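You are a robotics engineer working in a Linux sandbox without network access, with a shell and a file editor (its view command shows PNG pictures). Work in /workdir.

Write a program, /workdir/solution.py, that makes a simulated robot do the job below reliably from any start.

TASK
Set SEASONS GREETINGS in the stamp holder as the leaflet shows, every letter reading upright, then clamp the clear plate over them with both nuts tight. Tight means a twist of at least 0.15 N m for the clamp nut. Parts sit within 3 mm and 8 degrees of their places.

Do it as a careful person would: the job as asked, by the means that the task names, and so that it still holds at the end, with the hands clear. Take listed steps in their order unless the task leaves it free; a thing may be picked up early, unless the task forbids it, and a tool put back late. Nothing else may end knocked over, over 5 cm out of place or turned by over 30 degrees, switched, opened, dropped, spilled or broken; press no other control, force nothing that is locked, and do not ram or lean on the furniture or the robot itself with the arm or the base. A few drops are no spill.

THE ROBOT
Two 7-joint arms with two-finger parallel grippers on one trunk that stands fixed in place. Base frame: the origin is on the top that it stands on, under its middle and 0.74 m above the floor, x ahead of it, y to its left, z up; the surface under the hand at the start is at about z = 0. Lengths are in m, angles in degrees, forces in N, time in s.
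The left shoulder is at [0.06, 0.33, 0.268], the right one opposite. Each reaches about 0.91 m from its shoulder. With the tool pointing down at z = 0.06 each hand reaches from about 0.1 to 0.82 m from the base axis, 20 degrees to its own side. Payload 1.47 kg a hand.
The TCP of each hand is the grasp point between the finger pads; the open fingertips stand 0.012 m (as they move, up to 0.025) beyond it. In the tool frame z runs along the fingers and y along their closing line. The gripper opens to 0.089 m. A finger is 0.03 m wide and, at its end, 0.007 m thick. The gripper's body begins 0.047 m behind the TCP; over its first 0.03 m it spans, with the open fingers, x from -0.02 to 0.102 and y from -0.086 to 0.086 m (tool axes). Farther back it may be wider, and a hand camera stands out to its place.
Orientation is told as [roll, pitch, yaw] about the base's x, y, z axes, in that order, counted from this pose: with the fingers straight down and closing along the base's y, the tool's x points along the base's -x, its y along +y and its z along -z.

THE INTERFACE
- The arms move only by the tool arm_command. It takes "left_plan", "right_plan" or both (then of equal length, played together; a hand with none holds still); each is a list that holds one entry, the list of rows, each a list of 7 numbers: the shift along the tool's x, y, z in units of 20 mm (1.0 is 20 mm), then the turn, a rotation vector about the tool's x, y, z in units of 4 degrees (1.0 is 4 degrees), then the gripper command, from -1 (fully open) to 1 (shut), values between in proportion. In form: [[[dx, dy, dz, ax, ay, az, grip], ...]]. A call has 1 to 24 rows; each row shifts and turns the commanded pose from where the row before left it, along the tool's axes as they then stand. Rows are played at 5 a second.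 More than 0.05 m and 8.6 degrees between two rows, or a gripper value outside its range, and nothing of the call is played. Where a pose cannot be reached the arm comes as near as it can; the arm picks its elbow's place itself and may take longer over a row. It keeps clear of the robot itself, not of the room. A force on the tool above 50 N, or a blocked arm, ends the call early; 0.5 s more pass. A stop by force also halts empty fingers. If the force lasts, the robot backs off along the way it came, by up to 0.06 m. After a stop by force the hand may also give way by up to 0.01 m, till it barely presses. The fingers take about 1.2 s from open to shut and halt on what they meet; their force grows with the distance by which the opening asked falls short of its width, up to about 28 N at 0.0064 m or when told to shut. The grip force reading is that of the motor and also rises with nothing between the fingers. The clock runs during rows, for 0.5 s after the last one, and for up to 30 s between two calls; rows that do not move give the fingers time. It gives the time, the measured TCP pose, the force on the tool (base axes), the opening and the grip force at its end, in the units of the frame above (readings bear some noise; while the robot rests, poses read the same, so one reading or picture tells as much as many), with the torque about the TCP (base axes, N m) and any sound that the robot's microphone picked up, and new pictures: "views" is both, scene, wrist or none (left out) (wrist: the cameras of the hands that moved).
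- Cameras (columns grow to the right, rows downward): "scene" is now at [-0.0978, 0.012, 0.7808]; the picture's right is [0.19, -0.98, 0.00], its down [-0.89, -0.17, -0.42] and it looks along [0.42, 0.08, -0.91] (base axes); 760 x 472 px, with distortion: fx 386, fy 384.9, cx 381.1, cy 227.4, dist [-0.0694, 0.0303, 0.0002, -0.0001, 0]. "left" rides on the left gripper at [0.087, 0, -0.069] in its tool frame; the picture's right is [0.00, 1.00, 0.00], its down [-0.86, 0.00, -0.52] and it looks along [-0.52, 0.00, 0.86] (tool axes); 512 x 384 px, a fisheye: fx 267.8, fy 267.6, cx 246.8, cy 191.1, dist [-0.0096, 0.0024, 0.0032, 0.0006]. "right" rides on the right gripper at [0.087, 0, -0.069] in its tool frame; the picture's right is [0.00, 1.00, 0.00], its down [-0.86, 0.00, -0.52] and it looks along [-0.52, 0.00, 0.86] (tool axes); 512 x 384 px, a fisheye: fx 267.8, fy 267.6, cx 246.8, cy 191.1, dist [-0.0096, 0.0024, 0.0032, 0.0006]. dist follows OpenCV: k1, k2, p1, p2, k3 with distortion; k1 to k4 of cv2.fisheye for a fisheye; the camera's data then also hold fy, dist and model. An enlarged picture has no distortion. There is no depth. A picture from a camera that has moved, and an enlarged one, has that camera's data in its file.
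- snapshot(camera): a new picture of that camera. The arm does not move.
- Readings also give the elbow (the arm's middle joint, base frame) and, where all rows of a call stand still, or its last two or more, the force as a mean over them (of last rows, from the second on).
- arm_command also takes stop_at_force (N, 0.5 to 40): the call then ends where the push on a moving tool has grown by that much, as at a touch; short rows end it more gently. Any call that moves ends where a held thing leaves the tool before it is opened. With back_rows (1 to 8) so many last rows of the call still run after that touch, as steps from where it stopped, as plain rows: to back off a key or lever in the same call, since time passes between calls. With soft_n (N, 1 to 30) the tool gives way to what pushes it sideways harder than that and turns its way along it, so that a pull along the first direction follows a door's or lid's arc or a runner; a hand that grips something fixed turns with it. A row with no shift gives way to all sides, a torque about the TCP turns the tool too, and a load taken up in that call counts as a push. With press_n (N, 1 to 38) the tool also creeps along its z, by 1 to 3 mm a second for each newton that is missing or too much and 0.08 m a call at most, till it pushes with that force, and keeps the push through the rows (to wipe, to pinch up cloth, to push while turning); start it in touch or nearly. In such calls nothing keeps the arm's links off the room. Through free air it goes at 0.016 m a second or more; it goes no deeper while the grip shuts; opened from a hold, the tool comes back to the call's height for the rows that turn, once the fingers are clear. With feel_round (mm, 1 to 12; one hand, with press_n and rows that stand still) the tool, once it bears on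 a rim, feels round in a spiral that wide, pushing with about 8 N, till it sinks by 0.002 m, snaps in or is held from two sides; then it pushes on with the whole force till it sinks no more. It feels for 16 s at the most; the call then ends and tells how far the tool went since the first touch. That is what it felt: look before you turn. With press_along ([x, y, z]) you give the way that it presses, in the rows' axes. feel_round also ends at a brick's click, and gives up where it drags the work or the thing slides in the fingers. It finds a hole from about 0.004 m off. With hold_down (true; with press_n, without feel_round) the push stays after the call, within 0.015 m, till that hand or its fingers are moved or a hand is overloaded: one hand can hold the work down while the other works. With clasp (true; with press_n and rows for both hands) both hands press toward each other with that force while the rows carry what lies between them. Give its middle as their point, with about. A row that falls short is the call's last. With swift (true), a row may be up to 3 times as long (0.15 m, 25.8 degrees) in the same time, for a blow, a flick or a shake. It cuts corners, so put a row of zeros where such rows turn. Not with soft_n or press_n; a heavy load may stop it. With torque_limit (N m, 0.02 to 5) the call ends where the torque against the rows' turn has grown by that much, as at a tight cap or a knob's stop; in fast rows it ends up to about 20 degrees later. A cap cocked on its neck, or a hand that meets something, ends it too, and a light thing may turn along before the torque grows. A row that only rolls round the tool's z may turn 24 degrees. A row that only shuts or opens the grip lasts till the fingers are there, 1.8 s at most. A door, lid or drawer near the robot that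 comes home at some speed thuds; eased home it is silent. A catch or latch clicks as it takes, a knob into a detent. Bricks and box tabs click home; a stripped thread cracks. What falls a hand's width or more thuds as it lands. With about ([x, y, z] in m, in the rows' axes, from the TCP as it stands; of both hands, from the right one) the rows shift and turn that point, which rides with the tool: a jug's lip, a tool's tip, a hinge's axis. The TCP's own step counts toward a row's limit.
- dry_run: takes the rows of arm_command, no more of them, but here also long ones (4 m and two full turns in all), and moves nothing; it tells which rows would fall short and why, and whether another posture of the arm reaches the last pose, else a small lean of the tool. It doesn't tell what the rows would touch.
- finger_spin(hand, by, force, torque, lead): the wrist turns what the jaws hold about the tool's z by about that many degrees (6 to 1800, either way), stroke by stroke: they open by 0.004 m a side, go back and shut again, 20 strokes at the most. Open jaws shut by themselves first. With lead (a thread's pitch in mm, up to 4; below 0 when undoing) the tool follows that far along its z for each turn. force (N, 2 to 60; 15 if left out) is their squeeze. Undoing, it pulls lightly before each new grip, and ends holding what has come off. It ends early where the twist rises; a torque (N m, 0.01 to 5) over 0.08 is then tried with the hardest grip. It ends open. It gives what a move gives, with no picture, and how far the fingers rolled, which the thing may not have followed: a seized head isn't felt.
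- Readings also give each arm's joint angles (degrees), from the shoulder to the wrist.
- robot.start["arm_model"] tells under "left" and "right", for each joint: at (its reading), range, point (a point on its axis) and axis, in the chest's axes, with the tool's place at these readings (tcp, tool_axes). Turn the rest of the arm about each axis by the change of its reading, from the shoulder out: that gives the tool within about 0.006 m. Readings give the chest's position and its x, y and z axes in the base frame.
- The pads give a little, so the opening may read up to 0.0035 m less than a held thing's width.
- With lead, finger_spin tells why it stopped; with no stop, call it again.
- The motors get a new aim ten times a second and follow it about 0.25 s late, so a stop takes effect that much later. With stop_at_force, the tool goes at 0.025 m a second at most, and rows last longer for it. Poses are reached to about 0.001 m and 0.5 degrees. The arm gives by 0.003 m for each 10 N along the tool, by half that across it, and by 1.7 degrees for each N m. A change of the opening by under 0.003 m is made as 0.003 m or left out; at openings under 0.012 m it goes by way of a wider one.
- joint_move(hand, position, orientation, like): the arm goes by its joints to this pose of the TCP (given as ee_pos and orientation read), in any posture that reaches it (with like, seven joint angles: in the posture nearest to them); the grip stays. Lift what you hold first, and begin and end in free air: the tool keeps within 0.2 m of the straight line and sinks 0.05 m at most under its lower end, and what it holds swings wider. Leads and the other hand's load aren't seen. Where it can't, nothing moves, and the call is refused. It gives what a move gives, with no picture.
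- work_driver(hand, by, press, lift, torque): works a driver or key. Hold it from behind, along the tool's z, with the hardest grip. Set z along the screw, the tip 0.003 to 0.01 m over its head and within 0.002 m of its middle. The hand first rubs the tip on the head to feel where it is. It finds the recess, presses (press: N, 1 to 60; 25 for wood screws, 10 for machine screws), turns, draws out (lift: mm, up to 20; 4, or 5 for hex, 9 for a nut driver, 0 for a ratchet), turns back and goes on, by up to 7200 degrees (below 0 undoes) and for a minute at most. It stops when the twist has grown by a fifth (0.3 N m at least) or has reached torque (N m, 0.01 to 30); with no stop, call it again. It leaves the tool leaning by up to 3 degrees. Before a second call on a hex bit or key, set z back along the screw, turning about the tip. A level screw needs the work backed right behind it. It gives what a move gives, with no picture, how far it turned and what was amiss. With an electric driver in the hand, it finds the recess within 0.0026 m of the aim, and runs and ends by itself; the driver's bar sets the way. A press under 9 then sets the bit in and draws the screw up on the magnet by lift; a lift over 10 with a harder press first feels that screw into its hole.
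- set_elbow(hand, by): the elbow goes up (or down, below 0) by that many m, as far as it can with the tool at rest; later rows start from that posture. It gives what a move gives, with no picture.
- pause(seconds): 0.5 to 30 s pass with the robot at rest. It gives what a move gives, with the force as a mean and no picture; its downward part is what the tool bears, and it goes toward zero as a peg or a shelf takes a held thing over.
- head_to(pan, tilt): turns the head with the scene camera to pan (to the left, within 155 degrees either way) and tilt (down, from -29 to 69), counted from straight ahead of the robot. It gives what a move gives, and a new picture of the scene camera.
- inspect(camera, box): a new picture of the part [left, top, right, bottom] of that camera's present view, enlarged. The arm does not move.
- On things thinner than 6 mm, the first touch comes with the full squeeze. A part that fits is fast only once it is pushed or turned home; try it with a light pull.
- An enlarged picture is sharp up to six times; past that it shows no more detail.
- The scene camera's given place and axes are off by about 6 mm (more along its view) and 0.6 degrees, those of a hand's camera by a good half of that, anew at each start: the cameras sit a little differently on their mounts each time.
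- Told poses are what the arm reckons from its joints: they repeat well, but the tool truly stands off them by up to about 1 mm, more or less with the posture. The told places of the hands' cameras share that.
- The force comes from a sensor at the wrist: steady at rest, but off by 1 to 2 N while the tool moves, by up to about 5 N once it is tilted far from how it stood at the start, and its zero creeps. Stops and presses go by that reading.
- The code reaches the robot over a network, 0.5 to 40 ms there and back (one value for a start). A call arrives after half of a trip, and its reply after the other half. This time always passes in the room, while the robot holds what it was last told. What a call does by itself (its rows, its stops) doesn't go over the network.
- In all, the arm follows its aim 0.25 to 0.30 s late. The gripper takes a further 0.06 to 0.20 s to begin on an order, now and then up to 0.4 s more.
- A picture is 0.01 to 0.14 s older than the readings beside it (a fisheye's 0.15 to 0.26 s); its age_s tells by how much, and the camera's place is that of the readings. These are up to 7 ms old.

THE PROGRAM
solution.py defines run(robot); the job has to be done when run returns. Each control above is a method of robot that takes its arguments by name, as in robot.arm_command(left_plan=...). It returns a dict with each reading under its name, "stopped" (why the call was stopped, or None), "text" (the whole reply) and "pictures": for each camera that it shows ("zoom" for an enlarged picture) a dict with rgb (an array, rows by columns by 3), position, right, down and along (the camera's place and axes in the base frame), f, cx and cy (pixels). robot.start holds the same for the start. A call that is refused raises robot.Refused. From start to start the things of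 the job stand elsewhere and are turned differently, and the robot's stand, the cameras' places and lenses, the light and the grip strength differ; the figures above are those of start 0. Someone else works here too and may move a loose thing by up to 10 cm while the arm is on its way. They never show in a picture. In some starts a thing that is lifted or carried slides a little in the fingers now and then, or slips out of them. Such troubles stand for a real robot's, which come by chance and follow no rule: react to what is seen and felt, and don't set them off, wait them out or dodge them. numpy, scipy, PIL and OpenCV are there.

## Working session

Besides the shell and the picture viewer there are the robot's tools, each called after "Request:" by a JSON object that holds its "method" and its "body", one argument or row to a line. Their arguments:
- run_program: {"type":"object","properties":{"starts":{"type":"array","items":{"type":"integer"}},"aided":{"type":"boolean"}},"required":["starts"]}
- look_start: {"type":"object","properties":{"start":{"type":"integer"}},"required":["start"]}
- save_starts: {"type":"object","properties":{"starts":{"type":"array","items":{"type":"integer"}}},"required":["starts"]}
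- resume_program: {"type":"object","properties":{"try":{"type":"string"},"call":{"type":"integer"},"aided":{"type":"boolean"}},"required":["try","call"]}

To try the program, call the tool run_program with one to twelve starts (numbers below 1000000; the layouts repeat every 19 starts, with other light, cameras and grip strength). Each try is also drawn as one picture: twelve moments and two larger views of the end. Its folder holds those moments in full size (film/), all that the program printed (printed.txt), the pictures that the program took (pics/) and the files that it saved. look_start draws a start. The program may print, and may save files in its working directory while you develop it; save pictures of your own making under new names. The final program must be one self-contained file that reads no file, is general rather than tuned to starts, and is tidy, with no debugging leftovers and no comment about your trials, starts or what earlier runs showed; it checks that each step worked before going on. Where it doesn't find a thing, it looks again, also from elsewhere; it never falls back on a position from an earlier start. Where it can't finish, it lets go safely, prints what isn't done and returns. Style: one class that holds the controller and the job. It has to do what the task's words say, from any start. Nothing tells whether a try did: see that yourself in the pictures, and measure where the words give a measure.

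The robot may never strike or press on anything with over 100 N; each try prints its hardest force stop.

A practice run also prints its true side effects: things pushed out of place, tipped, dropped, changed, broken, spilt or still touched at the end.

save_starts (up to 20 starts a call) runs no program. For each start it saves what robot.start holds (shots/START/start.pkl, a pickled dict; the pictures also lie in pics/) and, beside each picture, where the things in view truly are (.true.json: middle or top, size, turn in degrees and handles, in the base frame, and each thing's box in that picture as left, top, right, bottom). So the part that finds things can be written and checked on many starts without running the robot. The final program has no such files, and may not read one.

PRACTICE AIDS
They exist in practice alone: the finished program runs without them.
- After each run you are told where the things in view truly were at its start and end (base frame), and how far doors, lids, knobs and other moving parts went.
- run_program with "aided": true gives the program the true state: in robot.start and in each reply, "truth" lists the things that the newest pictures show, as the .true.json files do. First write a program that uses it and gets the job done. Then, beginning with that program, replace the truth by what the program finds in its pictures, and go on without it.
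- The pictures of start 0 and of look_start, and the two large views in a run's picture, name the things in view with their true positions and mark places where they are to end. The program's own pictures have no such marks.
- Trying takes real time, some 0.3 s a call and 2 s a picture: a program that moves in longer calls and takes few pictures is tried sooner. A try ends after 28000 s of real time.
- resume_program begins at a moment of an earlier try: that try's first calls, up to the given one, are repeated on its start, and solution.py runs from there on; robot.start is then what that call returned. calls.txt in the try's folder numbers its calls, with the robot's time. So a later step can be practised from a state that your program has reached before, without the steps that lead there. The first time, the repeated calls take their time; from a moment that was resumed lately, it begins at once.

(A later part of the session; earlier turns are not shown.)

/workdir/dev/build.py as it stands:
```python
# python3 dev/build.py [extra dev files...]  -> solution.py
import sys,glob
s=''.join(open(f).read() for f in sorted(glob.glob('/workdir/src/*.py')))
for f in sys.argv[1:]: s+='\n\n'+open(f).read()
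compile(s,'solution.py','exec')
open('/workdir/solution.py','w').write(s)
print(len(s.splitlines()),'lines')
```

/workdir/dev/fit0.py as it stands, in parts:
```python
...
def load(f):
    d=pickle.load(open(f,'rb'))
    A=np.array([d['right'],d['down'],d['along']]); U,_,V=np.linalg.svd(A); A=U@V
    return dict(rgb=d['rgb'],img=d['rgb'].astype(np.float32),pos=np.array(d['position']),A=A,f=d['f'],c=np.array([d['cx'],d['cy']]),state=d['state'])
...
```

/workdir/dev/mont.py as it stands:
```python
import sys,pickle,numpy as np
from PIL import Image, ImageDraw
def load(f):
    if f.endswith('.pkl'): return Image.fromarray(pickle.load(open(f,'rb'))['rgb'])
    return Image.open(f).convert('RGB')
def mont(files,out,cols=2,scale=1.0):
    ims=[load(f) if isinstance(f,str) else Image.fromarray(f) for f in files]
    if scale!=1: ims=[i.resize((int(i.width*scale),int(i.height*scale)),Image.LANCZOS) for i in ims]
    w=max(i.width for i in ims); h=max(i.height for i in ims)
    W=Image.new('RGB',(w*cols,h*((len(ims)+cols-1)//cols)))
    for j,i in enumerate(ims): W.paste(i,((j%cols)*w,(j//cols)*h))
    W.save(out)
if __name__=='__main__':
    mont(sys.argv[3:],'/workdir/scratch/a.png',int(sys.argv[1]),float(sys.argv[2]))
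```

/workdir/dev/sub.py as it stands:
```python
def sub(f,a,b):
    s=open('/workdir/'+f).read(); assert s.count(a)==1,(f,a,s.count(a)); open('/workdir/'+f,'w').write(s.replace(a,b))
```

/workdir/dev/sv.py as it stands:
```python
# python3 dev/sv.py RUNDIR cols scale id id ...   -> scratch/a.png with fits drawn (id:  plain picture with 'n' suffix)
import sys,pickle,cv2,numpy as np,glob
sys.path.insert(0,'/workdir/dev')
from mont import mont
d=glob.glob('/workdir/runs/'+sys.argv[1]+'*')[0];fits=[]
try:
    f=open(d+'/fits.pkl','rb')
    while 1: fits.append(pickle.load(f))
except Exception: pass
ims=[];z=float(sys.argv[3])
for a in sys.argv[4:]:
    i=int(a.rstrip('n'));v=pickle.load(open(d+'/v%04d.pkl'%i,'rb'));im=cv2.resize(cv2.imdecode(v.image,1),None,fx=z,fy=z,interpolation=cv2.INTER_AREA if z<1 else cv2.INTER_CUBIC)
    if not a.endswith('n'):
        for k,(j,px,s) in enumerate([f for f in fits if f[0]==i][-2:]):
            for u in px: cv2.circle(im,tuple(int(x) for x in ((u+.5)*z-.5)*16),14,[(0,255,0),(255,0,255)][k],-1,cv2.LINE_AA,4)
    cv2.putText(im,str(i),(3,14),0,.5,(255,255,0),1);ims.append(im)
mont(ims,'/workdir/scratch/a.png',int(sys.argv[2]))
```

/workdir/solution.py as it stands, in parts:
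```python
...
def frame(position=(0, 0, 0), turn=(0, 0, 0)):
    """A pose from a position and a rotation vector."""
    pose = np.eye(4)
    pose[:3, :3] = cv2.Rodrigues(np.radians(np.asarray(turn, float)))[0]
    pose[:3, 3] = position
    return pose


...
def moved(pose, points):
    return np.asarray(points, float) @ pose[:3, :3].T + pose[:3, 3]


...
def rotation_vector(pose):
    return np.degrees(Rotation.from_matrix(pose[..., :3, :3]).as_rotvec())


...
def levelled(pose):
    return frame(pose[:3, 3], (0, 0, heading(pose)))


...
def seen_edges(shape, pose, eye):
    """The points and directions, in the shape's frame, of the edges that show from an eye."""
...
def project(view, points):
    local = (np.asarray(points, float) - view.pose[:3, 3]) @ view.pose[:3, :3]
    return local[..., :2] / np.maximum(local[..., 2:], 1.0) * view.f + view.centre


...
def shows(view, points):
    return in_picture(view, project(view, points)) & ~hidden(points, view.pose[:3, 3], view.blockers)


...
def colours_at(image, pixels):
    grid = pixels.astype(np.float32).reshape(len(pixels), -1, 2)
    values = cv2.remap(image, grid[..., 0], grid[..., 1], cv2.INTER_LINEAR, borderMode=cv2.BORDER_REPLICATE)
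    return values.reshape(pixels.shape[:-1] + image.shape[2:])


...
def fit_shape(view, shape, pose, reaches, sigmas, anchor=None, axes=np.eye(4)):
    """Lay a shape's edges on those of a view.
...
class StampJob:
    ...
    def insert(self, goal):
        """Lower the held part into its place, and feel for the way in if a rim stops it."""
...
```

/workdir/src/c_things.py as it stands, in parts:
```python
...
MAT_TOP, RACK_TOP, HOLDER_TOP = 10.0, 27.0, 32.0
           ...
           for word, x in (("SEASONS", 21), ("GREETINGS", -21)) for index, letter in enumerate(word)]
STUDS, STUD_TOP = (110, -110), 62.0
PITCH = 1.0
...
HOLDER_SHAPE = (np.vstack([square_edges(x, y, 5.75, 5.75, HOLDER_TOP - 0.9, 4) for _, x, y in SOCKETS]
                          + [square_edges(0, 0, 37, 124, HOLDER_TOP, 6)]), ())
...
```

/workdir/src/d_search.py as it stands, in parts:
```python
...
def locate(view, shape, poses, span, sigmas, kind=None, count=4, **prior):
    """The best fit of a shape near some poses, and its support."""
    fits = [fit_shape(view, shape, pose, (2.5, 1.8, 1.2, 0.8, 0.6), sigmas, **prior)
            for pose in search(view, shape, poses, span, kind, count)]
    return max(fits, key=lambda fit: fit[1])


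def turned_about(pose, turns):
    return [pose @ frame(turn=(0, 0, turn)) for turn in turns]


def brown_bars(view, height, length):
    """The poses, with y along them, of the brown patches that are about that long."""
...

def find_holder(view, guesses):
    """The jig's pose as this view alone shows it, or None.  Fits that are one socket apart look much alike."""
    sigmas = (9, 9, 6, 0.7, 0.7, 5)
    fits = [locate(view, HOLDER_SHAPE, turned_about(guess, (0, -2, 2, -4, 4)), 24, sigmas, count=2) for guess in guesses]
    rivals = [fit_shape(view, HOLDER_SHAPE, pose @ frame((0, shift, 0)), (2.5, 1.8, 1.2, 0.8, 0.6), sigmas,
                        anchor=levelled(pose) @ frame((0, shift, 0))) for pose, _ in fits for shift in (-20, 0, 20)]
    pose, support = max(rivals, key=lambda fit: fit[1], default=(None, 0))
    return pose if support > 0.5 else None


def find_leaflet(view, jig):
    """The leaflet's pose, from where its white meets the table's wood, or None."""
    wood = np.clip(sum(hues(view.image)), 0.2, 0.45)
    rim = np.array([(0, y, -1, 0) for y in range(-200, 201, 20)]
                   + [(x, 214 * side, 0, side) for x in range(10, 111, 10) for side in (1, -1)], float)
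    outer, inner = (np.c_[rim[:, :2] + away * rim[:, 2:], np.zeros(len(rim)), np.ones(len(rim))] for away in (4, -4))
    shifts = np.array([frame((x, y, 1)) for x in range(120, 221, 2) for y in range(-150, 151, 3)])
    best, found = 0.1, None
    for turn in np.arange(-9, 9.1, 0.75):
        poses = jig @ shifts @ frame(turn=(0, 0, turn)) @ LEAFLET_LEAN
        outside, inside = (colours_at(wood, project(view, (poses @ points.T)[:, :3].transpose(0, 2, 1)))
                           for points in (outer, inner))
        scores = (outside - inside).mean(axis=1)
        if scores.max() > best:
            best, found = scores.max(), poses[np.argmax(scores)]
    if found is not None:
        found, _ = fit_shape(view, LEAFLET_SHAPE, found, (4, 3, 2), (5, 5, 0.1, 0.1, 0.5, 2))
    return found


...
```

```bash
cd /workdir && ls runs/030_start2/v*.pkl | head -12; python3 dev/sv.py 030_start2 4 0.8 $(ls runs/030_start2/v*.pkl | head -9 | tail -8 | sed 's/.*v0*//;s/.pkl/n/' | tr '\n' ' ')
```

```text
runs/030_start2/v0004.pkl
runs/030_start2/v0008.pkl
runs/030_start2/v0011.pkl
runs/030_start2/v0014.pkl
runs/030_start2/v0017.pkl
runs/030_start2/v0022.pkl
runs/030_start2/v0025.pkl
runs/030_start2/v0028.pkl
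runs/030_start2/v0031.pkl
runs/030_start2/v0034.pkl
runs/030_start2/v0038.pkl
runs/030_start2/v0041.pkl
```

View /workdir/scratch/a.png

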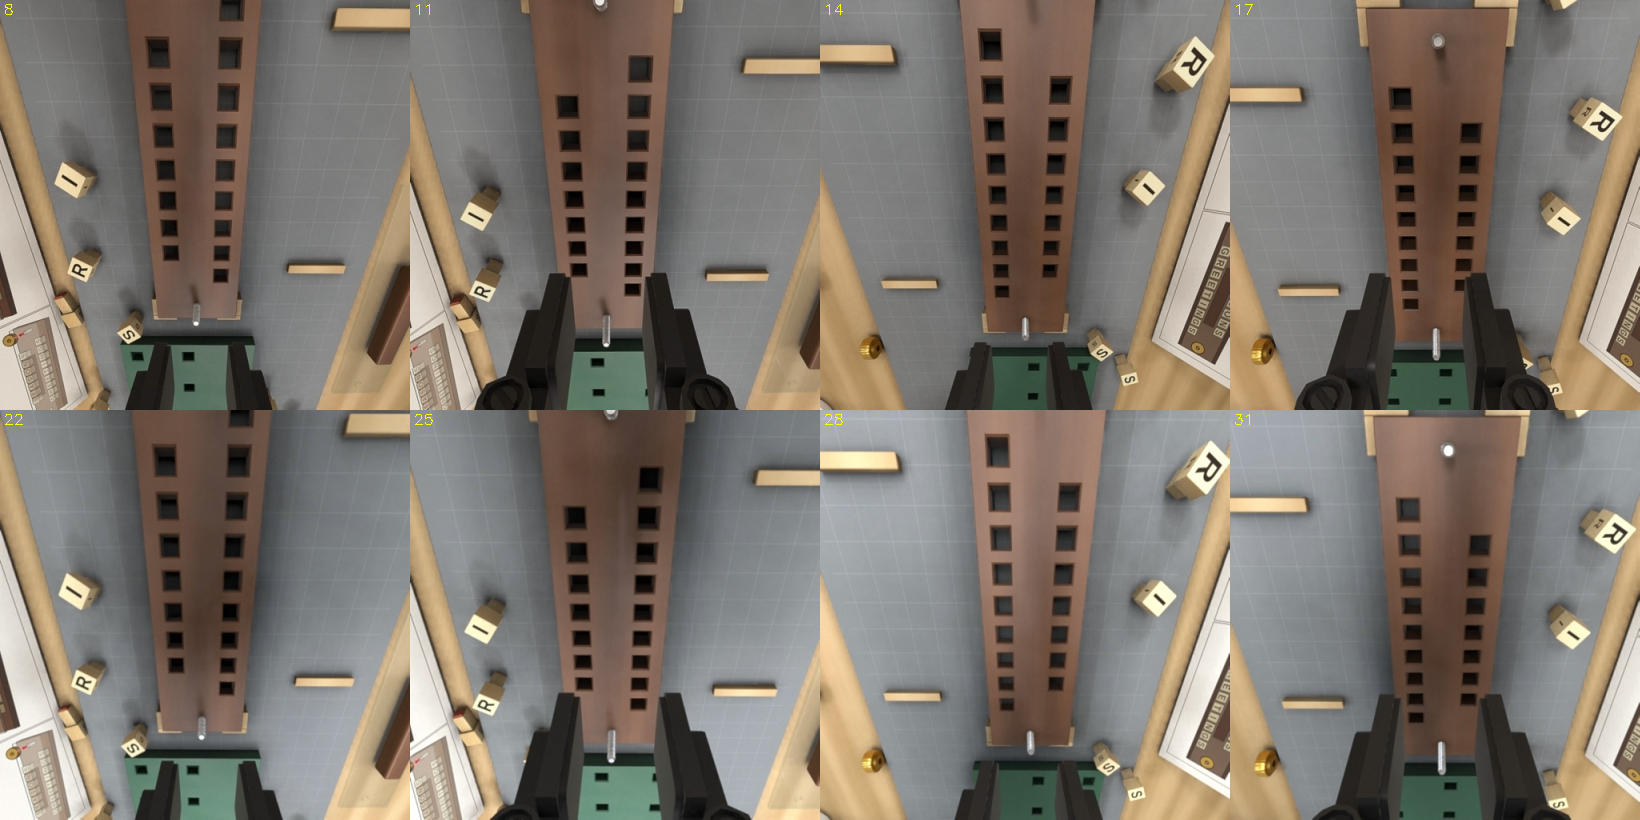

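```bash
cd /workdir && python3 - <<'E'
exec(open('dev/sub.py').read())
sub('src/c_things.py','''STUDS, STUD_TOP''','''ROW_ENDS = np.array([[(x, side * (y + beyond), HOLDER_TOP) for x, y in ((21, 60), (-21, 80)) for side in (1, -1)]
                     for beyond in (0, 20)])
STUDS, STUD_TOP''')
s=open('src/d_search.py').read()
a=s.index('def find_holder'); b=s.index('def find_leaflet')
s=s[:a]+'''def row_contrast(view, jig):
    """How much darker the view is at the rows' last sockets than one pitch beyond them."""
    points = moved(jig, ROW_ENDS)
    socket, wood = np.log(colours_at(cv2.GaussianBlur(view.image[..., 0], (0, 0), 1), project(view, points)) + 10)
    shown = shows(view, points[0]) & shows(view, points[1])
    return np.sum((wood - socket) * shown) / max(shown.sum(), 1)


def find_holder(view, guesses):
    """The jig's pose as this view alone shows it, or None.  Only the rows' ends tell fits one socket apart."""
    sigmas = (9, 9, 6, 0.7, 0.7, 5)
    for guess in guesses:
        pose, _ = locate(view, HOLDER_SHAPE, turned_about(guess, (0, -2, 2, -4, 4)), 24, sigmas, count=2)
        pose = max((pose @ frame((0, shift, 0)) for shift in (-20, 0, 20)), key=lambda jig: row_contrast(view, jig))
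        pose, support = fit_shape(view, HOLDER_SHAPE, pose, (2.5, 1.8, 1.2, 0.8, 0.6), sigmas, anchor=levelled(pose))
        if support > 0.5 and row_contrast(view, pose) > 0.25:
            return pose
    return None


'''+s[b:]
open('src/d_search.py','w').write(s)
E
python3 dev/build.py; cat > /tmp/h1.py <<'E'
exec(open('/workdir/solution.py').read())
import pickle,glob
np.set_printoptions(precision=1,suppress=True)
for d in sorted(glob.glob('/workdir/runs/030_*'))+sorted(glob.glob('/workdir/runs/029_*')):
    out=[]
    for f in sorted(glob.glob(d+'/v*.pkl'))[0:10]:
        v=pickle.load(open(f,'rb')); v.image=cv2.imdecode(v.image,1).astype(np.float32)
        p=find_holder(v,[v.jig] if v.jig is not None else brown_bars(v,HOLDER_TOP,248))
        if p is None: out.append('None'); continue
        s=[row_contrast(v,p@frame((0,k,0))) for k in (0,-20,20)]
        out.append('%.0f:%.2f/%.2f'%((p-(v.jig if v.jig is not None else p))[1,3],s[0],max(s[1:])))
    print(d[-8:],' '.join(out))
E
python3 /tmp/h1.py
```

```text
1646 lines
_start10 0:1.23/0.01 -4:1.52/-0.08 -4:1.45/0.07 -9:1.24/0.08 -9:1.07/0.03 -7:2.06/0.18 -7:1.75/0.05 -7:1.23/-0.05 -7:1.19/0.04 3:1.24/-0.02
_start15 0:1.31/0.00 -3:1.63/-0.08 -3:1.67/0.07 4:1.46/0.19 3:1.25/0.08 -3:1.99/0.35 -3:1.89/0.03 0:1.24/-0.05 -0:1.19/0.04 0:1.33/-0.00
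_start18 0:1.23/-0.01 4:1.62/-0.00 4:1.63/0.04 1:1.51/0.16 2:1.24/0.09 7:1.91/0.14 7:1.42/0.10 -1:1.26/-0.09 -1:1.19/0.07 -3:1.21/-0.01
0_start2 0:1.29/-0.02 -7:1.41/-0.07 -7:1.47/0.03 -9:1.37/0.15 -9:1.28/0.00 -7:2.02/0.27 -6:1.76/0.05 -9:1.13/-0.08 -9:1.19/0.07 -0:1.27/0.01
0_start5 0:1.41/-0.02 -1:1.44/-0.04 1:0.99/0.42 -6:1.31/0.07 -6:1.26/0.12 -3:1.84/0.11 -2:1.76/0.12 -5:1.11/-0.15 -6:0.90/0.05 2:1.33/-0.01
0_start7 0:1.30/-0.02 -6:1.57/-0.04 -6:1.63/0.07 -6:1.35/0.28 -6:1.31/0.02 -1:1.86/0.25 -1:1.81/0.03 -11:1.18/-0.05 -11:1.21/0.04 4:1.27/-0.01
_start18 0:1.25/-0.03 4:1.60/0.07 4:1.61/0.04 2:1.56/0.12 2:1.23/0.08 7:1.91/0.25 7:1.42/0.11 -1:1.26/-0.10 -1:1.18/0.07 -3:1.22/-0.01
9_start2 0:1.27/-0.01 None None -9:1.31/0.12 -9:1.28/0.01 None None None None None
9_start5 0:1.40/-0.02 -1:1.42/-0.08 -1:1.33/0.07 None None None None None None -1:1.34/0.00
9_start7 0:1.30/-0.00 None None -5:1.38/0.25 -5:1.30/0.01 None None None None None
```

```bash
cd /workdir && sed -i 's/row_contrast(view, pose) > 0.25/row_contrast(view, pose) > 0.5/' src/d_search.py && python3 dev/build.py; ls runs/029_start2/v*.pkl | head -10 | tr '\n' ' '; head -30 runs/029_start2/log.txt | cut -c1-170; python3 dev/sv.py 029_start2 5 0.6 $(ls runs/029_start2/v*.pkl | head -10 | sed 's/.*v0*//;s/.pkl/n/' | tr '\n' ' ')
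```

```text
1646 lines
runs/029_start2/v0004.pkl runs/029_start2/v0008.pkl runs/029_start2/v0011.pkl runs/029_start2/v0014.pkl runs/029_start2/v0017.pkl runs/029_start2/v0019.pkl runs/029_start2/v0020.pkl runs/029_start2/v0021.pkl runs/029_start2/v0022.pkl runs/029_start2/v0023.pkl    0.0     0 c0 begin 13:15:33
   3.6     2 c1   travel left [300. 380. 440.] [-11. -39.  -0. 115.  -0. 104. -11.]
   7.0     4 c2   travel right [ 300. -350.  440.] [ -4. -40.  -0. 115.  -0. 104.  -4.]
  14.0    11 c6   travel left [386.  38. 170.] [ 39.  -2.   3. 129.   0.  53. -48.]
  15.8    12 c7   glide left err [0.4 0.6 0.3] [-0.1  0.1 -0.3] z 170.3 F [0.1, 0.0, 0.2] w 25.6 
  15.8    13 c8     locate v8 sup 0.37 [393.95 -36.53  -3.54] [ 0.  -0.   0.1]
  17.9    14 c9   travel left [386. -52. 170.] [ 47.   9.   2. 115.  -1.  55. -40.]
  19.7    15 c10   glide left err [-0.1 -0.2  0.1] [-0.   0.3 -0.3] z 170.1 F [0.1, 0.0, 0.1] w 25.6 
  19.7    16 c11     locate v11 sup 0.00 [393.73 -37.86  -3.71] [ 0.  -0.   0.1]
  24.2    19 c12   travel left [ 386. -102.  170.] [ 55.  17.  -3. 106.   1.  58. 142.]
  25.2    19 c13   glide left err [-0.1 -0.  -0.1] [-0.1 -0.   0.1] z 169.9 F [0.0, 0.0, 0.2] w 25.6 
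  25.2    20 c14     locate v14 sup 0.91 [387.05 -40.66   0.85] [ 0.  -0.   0.2]
  27.2    22 c15   travel left [386. -12. 170.] [ 51.   4.  -5. 122.   1.  54. 136.]
  28.2    22 c16   glide left err [-0.3  0.1  0.4] [-0.1 -0.   0.1] z 170.4 F [0.1, 0.0, 0.0] w 25.6 
  28.2    23 c17     locate v17 sup 0.96 [387.49 -40.95   1.01] [-0.2  0.1  0.2]
  28.2    23 c17 MISHAP in calibrate_hand the left camera does not show the holder
  28.2    23 c17 RECOVER holds False
  32.1    26 c18   travel left [300. 380. 440.] [-11. -39.  -0. 115.  -0. 104. -11.]
  32.1    44 c27 survey E(372,271,37) A(299,-309,37) E(261,257,37) R(478,37,37) O(255,-330,37) G(344,-343,37) nut(214,-192,13 t90) N(503,216,37) N(420,-337,37) T(304,212,
  32.1    45 c27 plan S ('right', 'S', [460.0, -171.0, 37.0], 'tilt 0/0', [-0.0, 0.0, 20.5], 'FINAL')
  46.8    53 c29   travel right [ 460. -171.  103.] [ 19.   4.   3. 135.  -0.  41. -29.]
  47.8    53 c30   glide right err [ 0.1  0.1 -0.4] [0.1 0.1 0.3] z 102.1 F [0.0, -0.2, -0.1] w 26.0 
  47.8    54 c31     locate v31 sup 0.87 [ 466.31 -180.86   44.13] [  0.4   2.3 142. ]
  47.8    54 c31     fit v31 sup 0.81 [ 466.39 -180.75   44.05] [ -0.    0.  142.3]
  47.8    54 c31 measure peg S [ 466.39 -180.75   44.05] [ -0.    0.  142.3] tilt 0 
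  47.8    55 c31 plan S ('right', 'S', [466.0, -181.0, 44.0], 'tilt 0/0', [-0.0, 0.0, 22.5], 'FINAL')
  49.5    56 c32   glide right err [ 0.  -0.1  0.1] [ 0.1  0.1 -0.1] z 88.6 F [-0.3, 0.2, 0.2] w 26.0 
  51.5    57 c33   glide right err [-0.2  0.2 -0.3] [ 0.1 -0.4 -0.1] z 66.2 F [0.1, -0.1, -0.2] w 26.0 
  54.7    60 c35   glide right err [ 0.2 -0.1  0. ] [ 0.  0. -0.] z 136.3 F [-0.4, -0.4, 0.2] w 16.0 
  58.8    64 c36   travel right [407.  28. 131.] [ 46.  13.   0. 118.  -0.  50. 136.]
```

View /workdir/scratch/a.png

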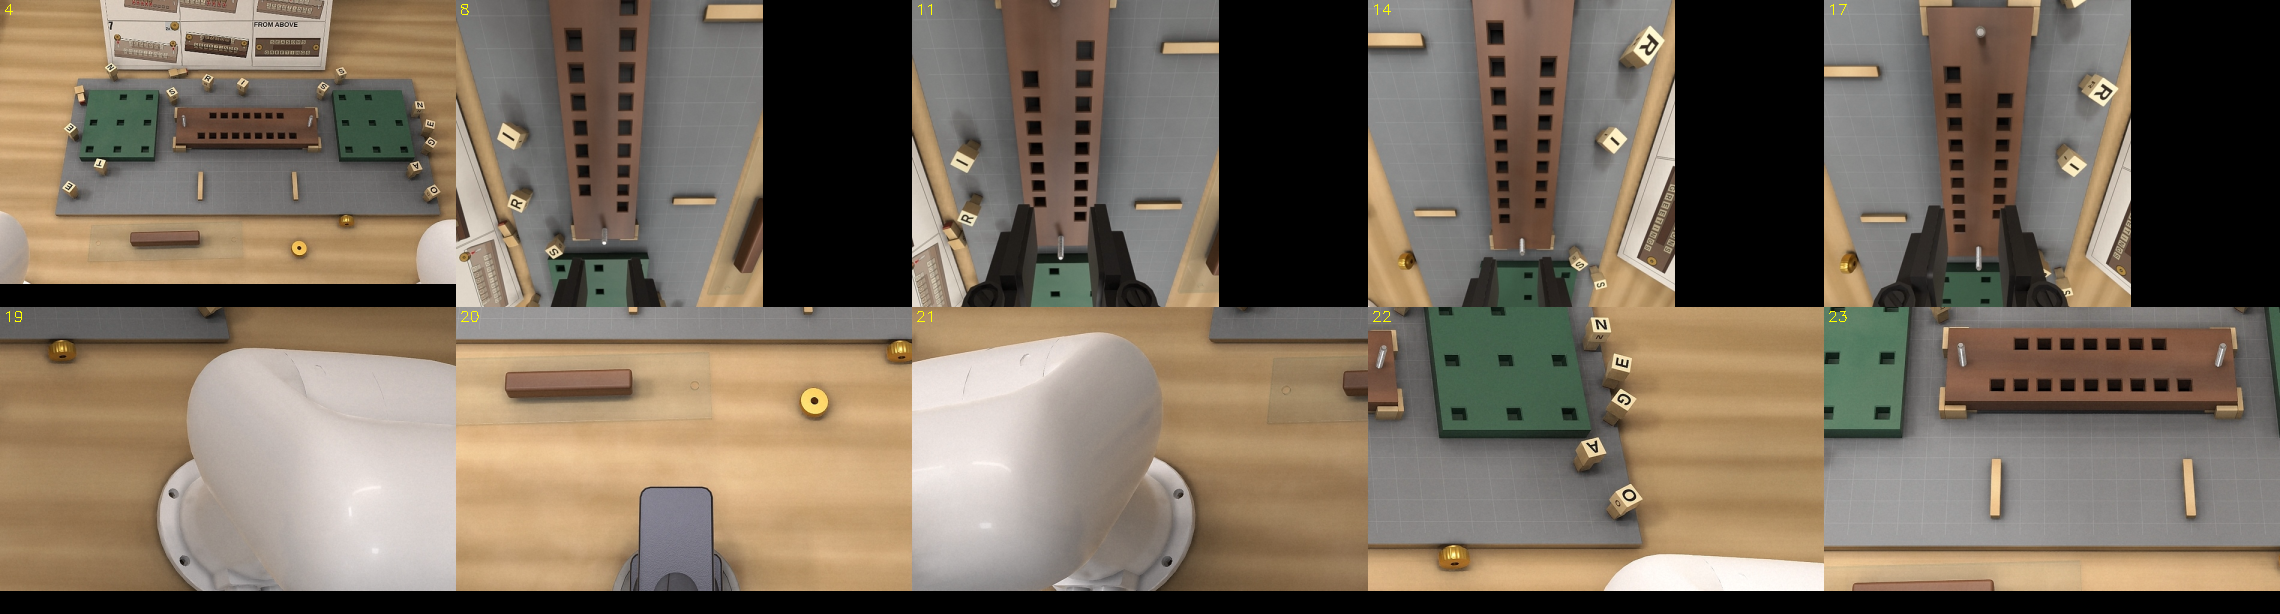

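```bash
cd /workdir && cat > /tmp/h2.py <<'E'
exec(open('/workdir/solution.py').read())
import pickle,glob,sys
sys.path.insert(0,'/workdir/dev')
from mont import mont
np.set_printoptions(precision=1,suppress=True)
ims=[]
for d,i in (('030_start5',11),('030_start5',31),('030_start5',8),('030_start15',22)):
    v=pickle.load(open('/workdir/runs/%s/v%04d.pkl'%(d,i),'rb')); im=cv2.imdecode(v.image,1); v.image=im.astype(np.float32)
    p=find_holder(v,[v.jig])
    print(d,i,(p-v.jig)[:3,3],rotation_vector(p),fit_shape(v,HOLDER_SHAPE,p,(0.6,),(1,1,1,.1,.1,1))[1])
    pts=moved(p,seen_edges(HOLDER_SHAPE,p,v.pose[:3,3])[0])
    for u in project(v,pts): cv2.circle(im,tuple(int(x) for x in u*16),12,(0,255,0),-1,cv2.LINE_AA,4)
    ims.append(im)
mont(ims,'/workdir/scratch/a.png',4)
E
python3 /tmp/h2.py
```

```text
030_start5 11 [-6.5  1.  -3.6] [ 0.2 -0.1  0.3] 0.881763389271239
030_start5 31 [-5.5 -5.6 -4. ] [ 0.2 -0.  -0.3] 0.8586043375651494
030_start5 8 [-6.2 -0.7 -1.2] [-0.9 -0.4  0.1] 0.6918117439796981
030_start15 22 [ 2.6 -2.7 -1.9] [-0.2 -0.1  0.2] 0.8702376811513413
```

View /workdir/scratch/a.png

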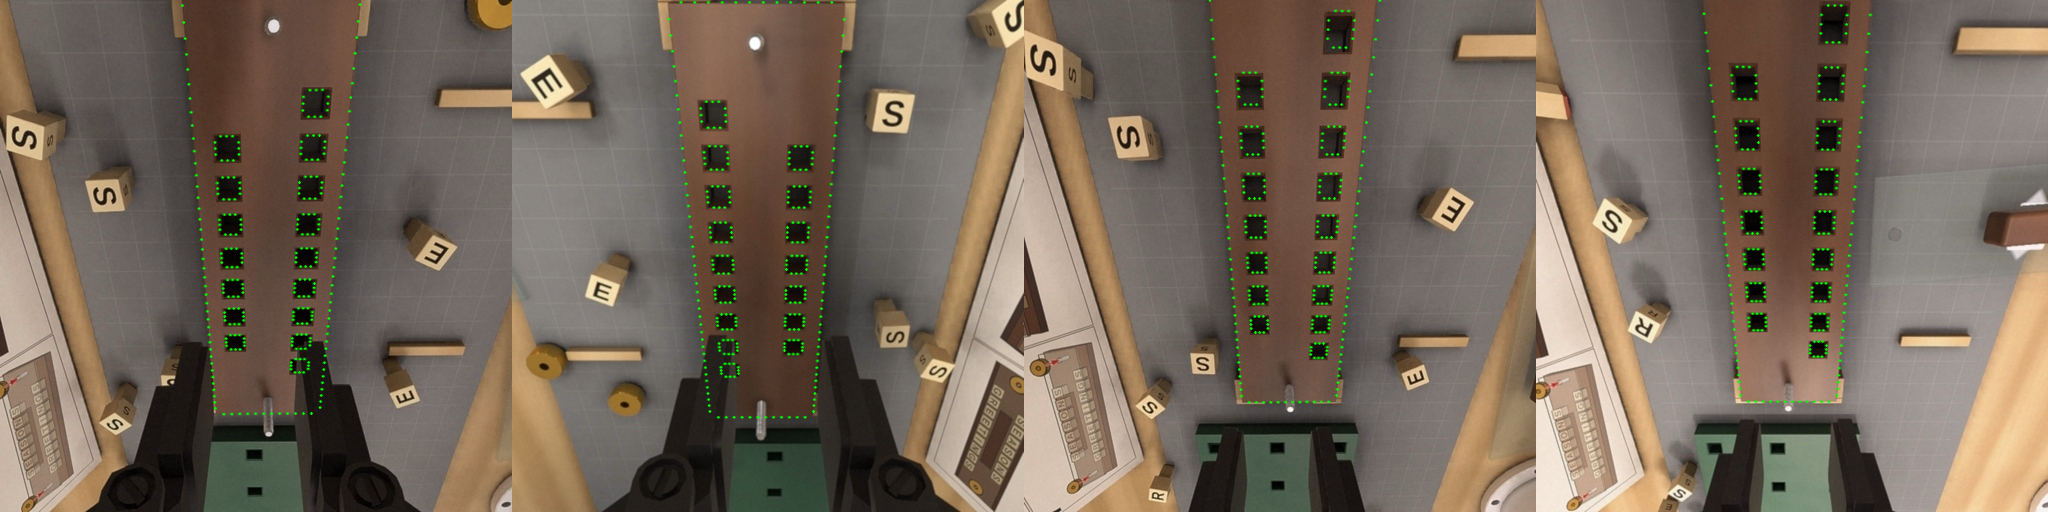

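```bash
cd /workdir && grep -E "calib|prepared" runs/030_start{5,15,18,10}/log.txt | cut -c1-200; awk '$1>=95 && $1<=275' runs/030_start5/log.txt | grep -v "travel\|   fit" | cut -c1-190 | head -90
```

```text
runs/030_start5/log.txt:  24.7    34 c17 calib left [ 0.67 -1.53 -4.73] [-0.1  0.2  0.6] jig [339.54  61.    -0.  ] [ 0.  -0.  -0.2]
runs/030_start5/log.txt:  44.5    58 c31 calib right [-2.32 -2.59 -3.82] [-0.7  0.  -0.3] jig [339.83  60.08   0.  ] [-0. -0. -0.]
runs/030_start5/log.txt:  46.8    63 c34 prepared [ 1.74 -3.3   5.38] [-0.7  0.  -0. ] leaflet [146.48   0.42   0.98] [-0.   0.6 -0.1]
runs/030_start15/log.txt:  25.5    35 c17 calib left [ 0.27  3.51 -2.12] [-0.3  0.3 -0. ] jig [390.31  60.6   -0.  ] [0.  0.  0.1]
runs/030_start15/log.txt:  46.4    60 c31 calib right [-1.06  2.62 -1.  ] [0.1 0.1 0.1] jig [389.98  59.09  -0.  ] [-0.  -0.   0.1]
runs/030_start15/log.txt:  48.6    66 c34 prepared [ 2.28 -2.87  7.27] [-0.  -0.2  0.4] leaflet [150.02  20.02   0.99] [-0.   0.1 -0.1]
runs/030_start18/log.txt:  25.6    39 c17 calib left [ 0.13  0.56 -1.36] [ 0.2 -0.1 -0.1] jig [389.81  59.87  -0.  ] [ 0.  -0.  -0.1]
runs/030_start18/log.txt:  46.8    68 c31 calib right [ 3.23 -1.8  -2.61] [ 0.3 -0.1 -0.1] jig [389.83  60.42  -0.  ] [ 0.  -0.   0.2]
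runs/030_start18/log.txt:  49.1    74 c34 prepared [ 0.21 -2.85 -2.78] [-0.5 -0.2 -0.4] leaflet [151.67   8.48   1.  ] [ 0.  -0.  -1.1]
runs/030_start10/log.txt:  22.7    35 c17 calib left [ 3.   -0.81 -1.6 ] [ 0.2 -0.2 -0.2] jig [390.23 110.77  -0.  ] [ 0.  -0.   0.1]
runs/030_start10/log.txt:  42.6    61 c31 calib right [-0.86 -5.44  0.88] [-0.1 -0.1 -0. ] jig [390.44 114.48   0.  ] [-0.  -0.   0.1]
runs/030_start10/log.txt:  44.8    67 c34 prepared [-0.17 -7.89 13.32] [-0.1  0.2 -0.2] leaflet [146.4   -0.41   1.  ] [-0.  -0.  -0.1]
  95.4   147 c71   glide right err [0.4 0.4 1.1] [-0.1 -0.1 -0.1] z 57.5 F [-1.1, -2.5, 3.1] w 16.0 
  98.6   153 c73   glide right err [0.3 0.3 0.1] [-0.   0.  -0.1] z 102.6 F [-0.3, -0.4, -0.2] w 26.1 
  98.6   154 c74     locate v74 sup 0.90 [361.7   99.75  38.88] [-1.3 -1.   0.1]
  98.6   154 c74 measure peg E [361.57 100.55  39.87] [-0.  -0.  -0.4] tilt 0 
  98.6   155 c74 plan A ('right', None, [502.0, -243.0, 8.0], 'tilt 37/53', [0.2, 0.0, 39.9], ('aside', [240.0, -177.0, 18.0], 90))
 107.5   164 c80   glide right err [ 0.2 -0.  -0.1] [ 0.2 -0.2 -0.2] z 76.3 F [-0.3, -0.2, -0.5] w 21.1 
 107.5   165 c81     locate v81 sup 0.82 [ 499.04 -238.13    3.76] [157.  -81.2   7.5]
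 107.5   165 c81 measure peg None [ 499.04 -238.13    3.76] [157.  -81.2   7.5] tilt 174 
 107.5   166 c81 plan A ('right', None, [499.0, -238.0, 4.0], 'tilt 39/45', [2.1, 0.0, 38.1], ('aside', [435.0, 194.0, 18.0], 90))
 109.8   168 c82   glide right err [-0.2  0.   0.1] [-0.4  0.1  0.6] z 51.8 F [0.0, -0.4, -0.5] w 20.7 
 111.8   170 c83   glide right err [-0.2 -0.5  0.2] [ 0.1  0.  -0.6] z 34.8 F [-0.2, -0.3, -0.5] w 20.7 
 112.9   172 c84 MISHAP in pick the peg is not between the fingers
 112.9   172 c84 RECOVER holds False
 115.5   174 c86   glide right err [-0.3 -0.6 -0. ] [-0.1 -0.1  0. ] z 69.5 F [0.1, -0.3, -0.9] w 20.7 
 117.0   176 c87   glide right err [ 0.   0.2 -0.3] [0. 0. 0.] z 104.0 F [-0.2, -0.3, -0.4] w 20.7 
 119.2   193 c97 survey E(244,360,37) N(353,-241,37) R(458,277,37) S(400,143,37) S(419,19,37) I(294,-116,41) S(450,-8,37) E(253,52,37) N(414,359,37) G(323,371,37) O(264,-255,37) nut(238,-60,
 119.2   194 c97 plan A ('right', None, [501.0, -243.0, 8.0], 'tilt 37/53', [0.2, 0.0, 39.9], ('aside', [240.0, -177.0, 18.0], 90))
 128.1   202 c100   glide right err [0.2 0.4 0.2] [ 0.1 -0.1  0.3] z 76.2 F [-0.4, 0.4, -0.5] w 20.7 
 128.1   203 c101     locate v101 sup 0.78 [ 499.32 -238.79    3.96] [156.3 -83.5   7.5]
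 128.1   203 c101 measure peg None [ 499.32 -238.79    3.96] [156.3 -83.5   7.5] tilt 174 
 128.1   204 c101 plan A ('right', None, [499.0, -239.0, 4.0], 'tilt 39/45', [2.1, 0.0, 38.1], ('aside', [435.0, 194.0, 18.0], 90))
 130.5   207 c102   glide right err [-0.3 -0.3 -0.3] [ 0.   0.  -0.1] z 51.5 F [-0.3, -0.1, -0.5] w 20.7 
 132.5   208 c103   glide right err [-0.1  1.  -0.3] [0. 0. 0.] z 34.5 F [-0.5, -0.1, -0.7] w 20.7 
 133.7   211 c104 MISHAP in pick the peg is not between the fingers
 133.7   211 c104 RECOVER holds False
 136.5   214 c106   glide right err [ 0.4 -0.2 -0.1] [-0.1 -0.1  0. ] z 69.2 F [-0.2, 0.2, -0.6] w 20.7 
 138.1   215 c107   glide right err [-0.7  0.  -0.3] [ 0.1  0.1 -0.1] z 103.7 F [-0.4, -0.1, -0.6] w 20.7 
 140.2   231 c117 survey E(244,360,37) nut(190,-23,19 t6) N(353,-241,37) S(400,143,37) R(458,277,37) S(419,19,37) I(294,-116,41) S(450,-8,37) E(253,52,37) N(414,359,37) G(323,371,37) nut(238
 140.2   232 c117 plan A ('right', None, [501.0, -243.0, 8.0], 'tilt 37/53', [0.2, 0.0, 39.9], ('aside', [240.0, -177.0, 18.0], 90))
 149.2   239 c120   glide right err [-0.4  0.3 -0. ] [-0.  -0.1  0.1] z 76.3 F [0.3, -0.2, -0.1] w 20.7 
 149.2   241 c121     locate v121 sup 0.71 [ 499.06 -238.99    3.96] [155.8 -85.3   7.2]
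 149.2   241 c121 measure peg None [ 499.06 -238.99    3.96] [155.8 -85.3   7.2] tilt 175 
 149.2   242 c121 plan A ('right', None, [499.0, -239.0, 4.0], 'tilt 40/45', [2.1, 0.0, 38.1], ('aside', [435.0, 194.0, 18.0], 90))
 151.5   244 c122   glide right err [ 0.  -0.3 -0.1] [ 0.2 -0.  -0.4] z 51.4 F [-0.5, -0.3, -0.6] w 20.7 
 153.5   245 c123   glide right err [-0.   0.5  0.1] [-0.3 -0.   0.2] z 34.7 F [-0.2, -0.3, -0.4] w 20.7 
 154.7   247 c124 MISHAP in pick the peg is not between the fingers
 154.7   247 c124 RECOVER holds False
 157.5   250 c126   glide right err [0.4 0.2 0. ] [-0.1 -0.1 -0. ] z 69.3 F [-0.1, -0.4, -0.7] w 20.7 
 159.1   252 c127   glide right err [-0.1  0.1 -0. ] [0.1 0.1 0.1] z 104.0 F [0.0, 0.0, -0.3] w 20.7 
 161.2   267 c137 survey E(244,360,37) nut(190,-23,19 t6) N(353,-241,37) S(400,143,37) R(458,277,37) S(419,19,37) I(294,-116,41) S(450,-8,37) N(414,359,37) G(323,371,37) nut(238,-60,18) E(25
 161.2   268 c137 plan A ('right', None, [501.0, -243.0, 8.0], 'tilt 37/53', [0.2, 0.0, 39.9], ('aside', [240.0, -177.0, 18.0], 90))
 170.5   276 c140   glide right err [ 0.4  0.3 -0.2] [ 0. -0.  0.] z 76.3 F [-0.1, -0.6, -0.2] w 20.7 
 170.5   277 c141     locate v141 sup 0.75 [ 498.74 -239.      3.85] [155.7 -84.5   6.4]
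 170.5   277 c141 measure peg None [ 498.74 -239.      3.85] [155.7 -84.5   6.4] tilt 175 
 170.5   278 c141 plan A ('right', None, [499.0, -239.0, 4.0], 'tilt 40/45', [2.1, 0.0, 38.1], ('aside', [435.0, 194.0, 18.0], 90))
 172.8   280 c142   glide right err [0.2 0.2 0. ] [-0.2  0.1  0. ] z 51.3 F [-0.1, -0.2, -0.5] w 20.7 
 174.8   281 c143   glide right err [-0.3  0.3 -0. ] [0.2 0.1 0. ] z 34.4 F [0.0, 0.0, -0.3] w 20.7 
 176.2   283 c144 MISHAP in pick the peg is not between the fingers
 176.2   283 c144 RECOVER holds False
 178.5   286 c146   glide right err [ 0.   0.1 -0. ] [-0.  0.  0.] z 68.7 F [-0.1, 0.0, -0.5] w 21.1 
 179.8   287 c147   glide right err [-0.4  0.4  0.3] [-0.  0.  0.] z 103.3 F [0.0, -0.3, -0.3] w 21.1 
 182.0   301 c157 survey nut(239,-60,19) E(244,360,37) S(400,143,37) N(353,-241,37) R(458,276,37) S(419,19,37) S(450,-8,37) I(294,-116,41) E(253,52,37) N(414,359,37) O(264,-255,37) G(323,371
 182.0   302 c157 plan A ('right', None, [501.0, -243.0, 8.0], 'tilt 36/53', [0.2, 0.0, 39.9], ('aside', [240.0, -177.0, 18.0], 90))
 191.0   310 c160   glide right err [-0.2 -0.  -0.3] [-0.1 -0.4 -0.4] z 76.4 F [-0.1, -0.2, -0.5] w 21.1 
 191.0   311 c161     locate v161 sup 0.66 [ 498.15 -239.46    4.39] [157.9 -80.7   5.2]
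 191.0   311 c161 measure peg None [ 498.15 -239.46    4.39] [157.9 -80.7   5.2] tilt 176 
 191.0   312 c161 plan A ('right', None, [498.0, -239.0, 4.0], 'tilt 41/45', [2.1, 0.0, 38.1], ('aside', [435.0, 194.0, 18.0], 90))
 193.4   315 c162   glide right err [-0.2 -0.4  0.2] [-0.4  0.  -0.3] z 51.5 F [0.0, 0.0, 0.0] w 21.1 
 195.3   317 c163   glide right err [-0.6  0.   0.5] [ 0.1 -0.   0.3] z 35.1 F [-0.1, -0.3, -0.4] w 21.1 
 196.5   319 c164 MISHAP in pick the peg is not between the fingers
 196.5   319 c164 RECOVER holds False
 199.0   322 c166   glide right err [ 0.7 -0.1 -0.1] [-0.   0.  -0.1] z 69.1 F [0.0, 0.0, -0.2] w 21.1 
 200.6   325 c167   glide right err [ 0.1 -0.1 -0.3] [-0. -0.  0.] z 102.8 F [-0.3, -0.1, -0.1] w 21.1 
 202.8   341 c177 survey N(353,-241,37) E(244,360,37) S(400,143,37) R(458,277,37) S(419,19,37) I(294,-116,41) S(450,-8,37) N(414,359,37) E(253,52,37) G(323,371,37) nut(238,-60,18) O(264,-255
 202.8   342 c177 plan A ('right', None, [500.0, -243.0, 8.0], 'tilt 36/53', [0.2, 0.0, 39.9], ('aside', [240.0, -177.0, 18.0], 90))
 211.4   350 c179   glide right err [ 0.  -0.4 -0.1] [ 0.  -0.  -0.2] z 77.0 F [-0.3, -0.4, -0.2] w 21.1 
 211.4   352 c180     locate v180 sup 0.69 [ 499.38 -240.52    6.77] [-154.4   87.2    6.7]
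 211.4   352 c180 measure peg None [ 501.81 -244.47    8.79] [-154.4   87.2    6.7] tilt 175 
 211.4   353 c180 plan A ('right', None, [502.0, -244.0, 9.0], 'tilt 32/53', [0.2, -0.0, 39.9], ('aside', [240.0, -177.0, 18.0], 90))
 218.1   359 c184   glide right err [ 0.1  0.3 -0.4] [0.1 0.1 0.4] z 80.1 F [0.3, -0.6, -0.2] w 21.1 
 218.1   360 c185     locate v185 sup 0.82 [ 501.92 -244.4     7.13] [-154.9   88.3    5. ]
 218.1   360 c185 measure peg None [ 500.4  -241.99    8.62] [-154.9   88.3    5. ] tilt 176 
 218.1   361 c185 plan A ('right', None, [500.0, -242.0, 9.0], 'tilt 41/53', [0.2, 0.0, 39.9], ('aside', [240.0, -177.0, 18.0], 90))
 225.7   369 c188   glide right err [-0.3  0.1  0.3] [-0.1 -0.1 -0.1] z 73.0 F [-0.2, -0.4, -0.5] w 21.1 
 225.7   371 c189     locate v189 sup 0.87 [ 498.82 -239.97    5.33] [156.3 -86.9   2.9]
 225.7   371 c189 measure peg None [ 498.82 -239.97    5.33] [156.3 -86.9   2.9] tilt 178 
 225.7   372 c189 plan A ('right', None, [499.0, -240.0, 5.0], 'tilt 35/53', [0.2, 0.0, 39.9], ('aside', [240.0, -177.0, 18.0], 90))
 228.0   374 c190   glide right err [-0.2 -0.4  0.1] [0.2 0.2 0.1] z 56.0 F [0.2, -0.2, -0.3] w 21.1 
 229.9   376 c191   glide right err [ 0.1 -0.1  0.1] [0.2 0.1 0. ] z 38.1 F [0.3, -0.3, -0.2] w 21.1 
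 233.0   380 c193   glide right err [0.  0.6 0.1] [-0.1  0.4 -0. ] z 108.2 F [0.0, -0.3, -0.5] w 12.5 
 239.5   391 c196   glide right err [-0.5  0.2 -0.3] [-0.  -0.2 -0. ] z 61.9 F [0.0, -0.2, -0.6] w 12.5 
 239.5   392 c197     locate v197 sup 0.58 [ 240.34 -175.9    37.44] [-45.6 -78.1 -47.9]
 239.5   392 c197     locate v197 sup 0.67 [ 239.72 -175.03   39.09] [-38.2 -65.6 -51.6]
 239.5   392 c197 held shift [-10.09   0.83   1.71] [-0.  17.2  0.3] goal [0. 0. 0.] 
 243.4   398 c200   glide right err [ 0.  -0.8 -0. ] [ 0.1  0.  -0. ] z 69.4 F [-0.2, -0.2, -0.1] w 12.5 
 243.4   399 c201 held shift [ 0.72 -0.11 -0.12] [-0.4 -0.9  0.4] goal [0. 0. 0.] 
 244.6   401 c202   glide right err [-0.3 -0.3 -0.1] [-0.2 -0.5  0. ] z 52.8 F [-0.1, -0.3, -0.2] w 12.5 
 246.0   403 c203   stopped arm_command stopped in row 4 (right hand): the force on the tool changed [[-0.2, -0.4, 0.3], [0.0, -0.8, 0.3]]
 246.0   403 c203   glide right err [-0.  -0.3  1.2] [-0.1  0.  -0.1] z 48.6 F [0.0, -0.8, 0.3] w 12.5 STOP
 248.4   407 c205   glide right err [-0.1 -0.6  0.1] [-0.  0. -0.] z 85.1 F [-0.3, 0.0, -0.3] w 21.1 
```

```bash
cd /workdir && python3 dev/sv.py 030_start5 4 1 81 185 189 197 81n 185n 189n 197n; grep -n "MISHAP" runs/030_start15/log.txt | head
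```

```text
352: 399.7   662 c280 MISHAP in pick the peg is not between the fingers
```

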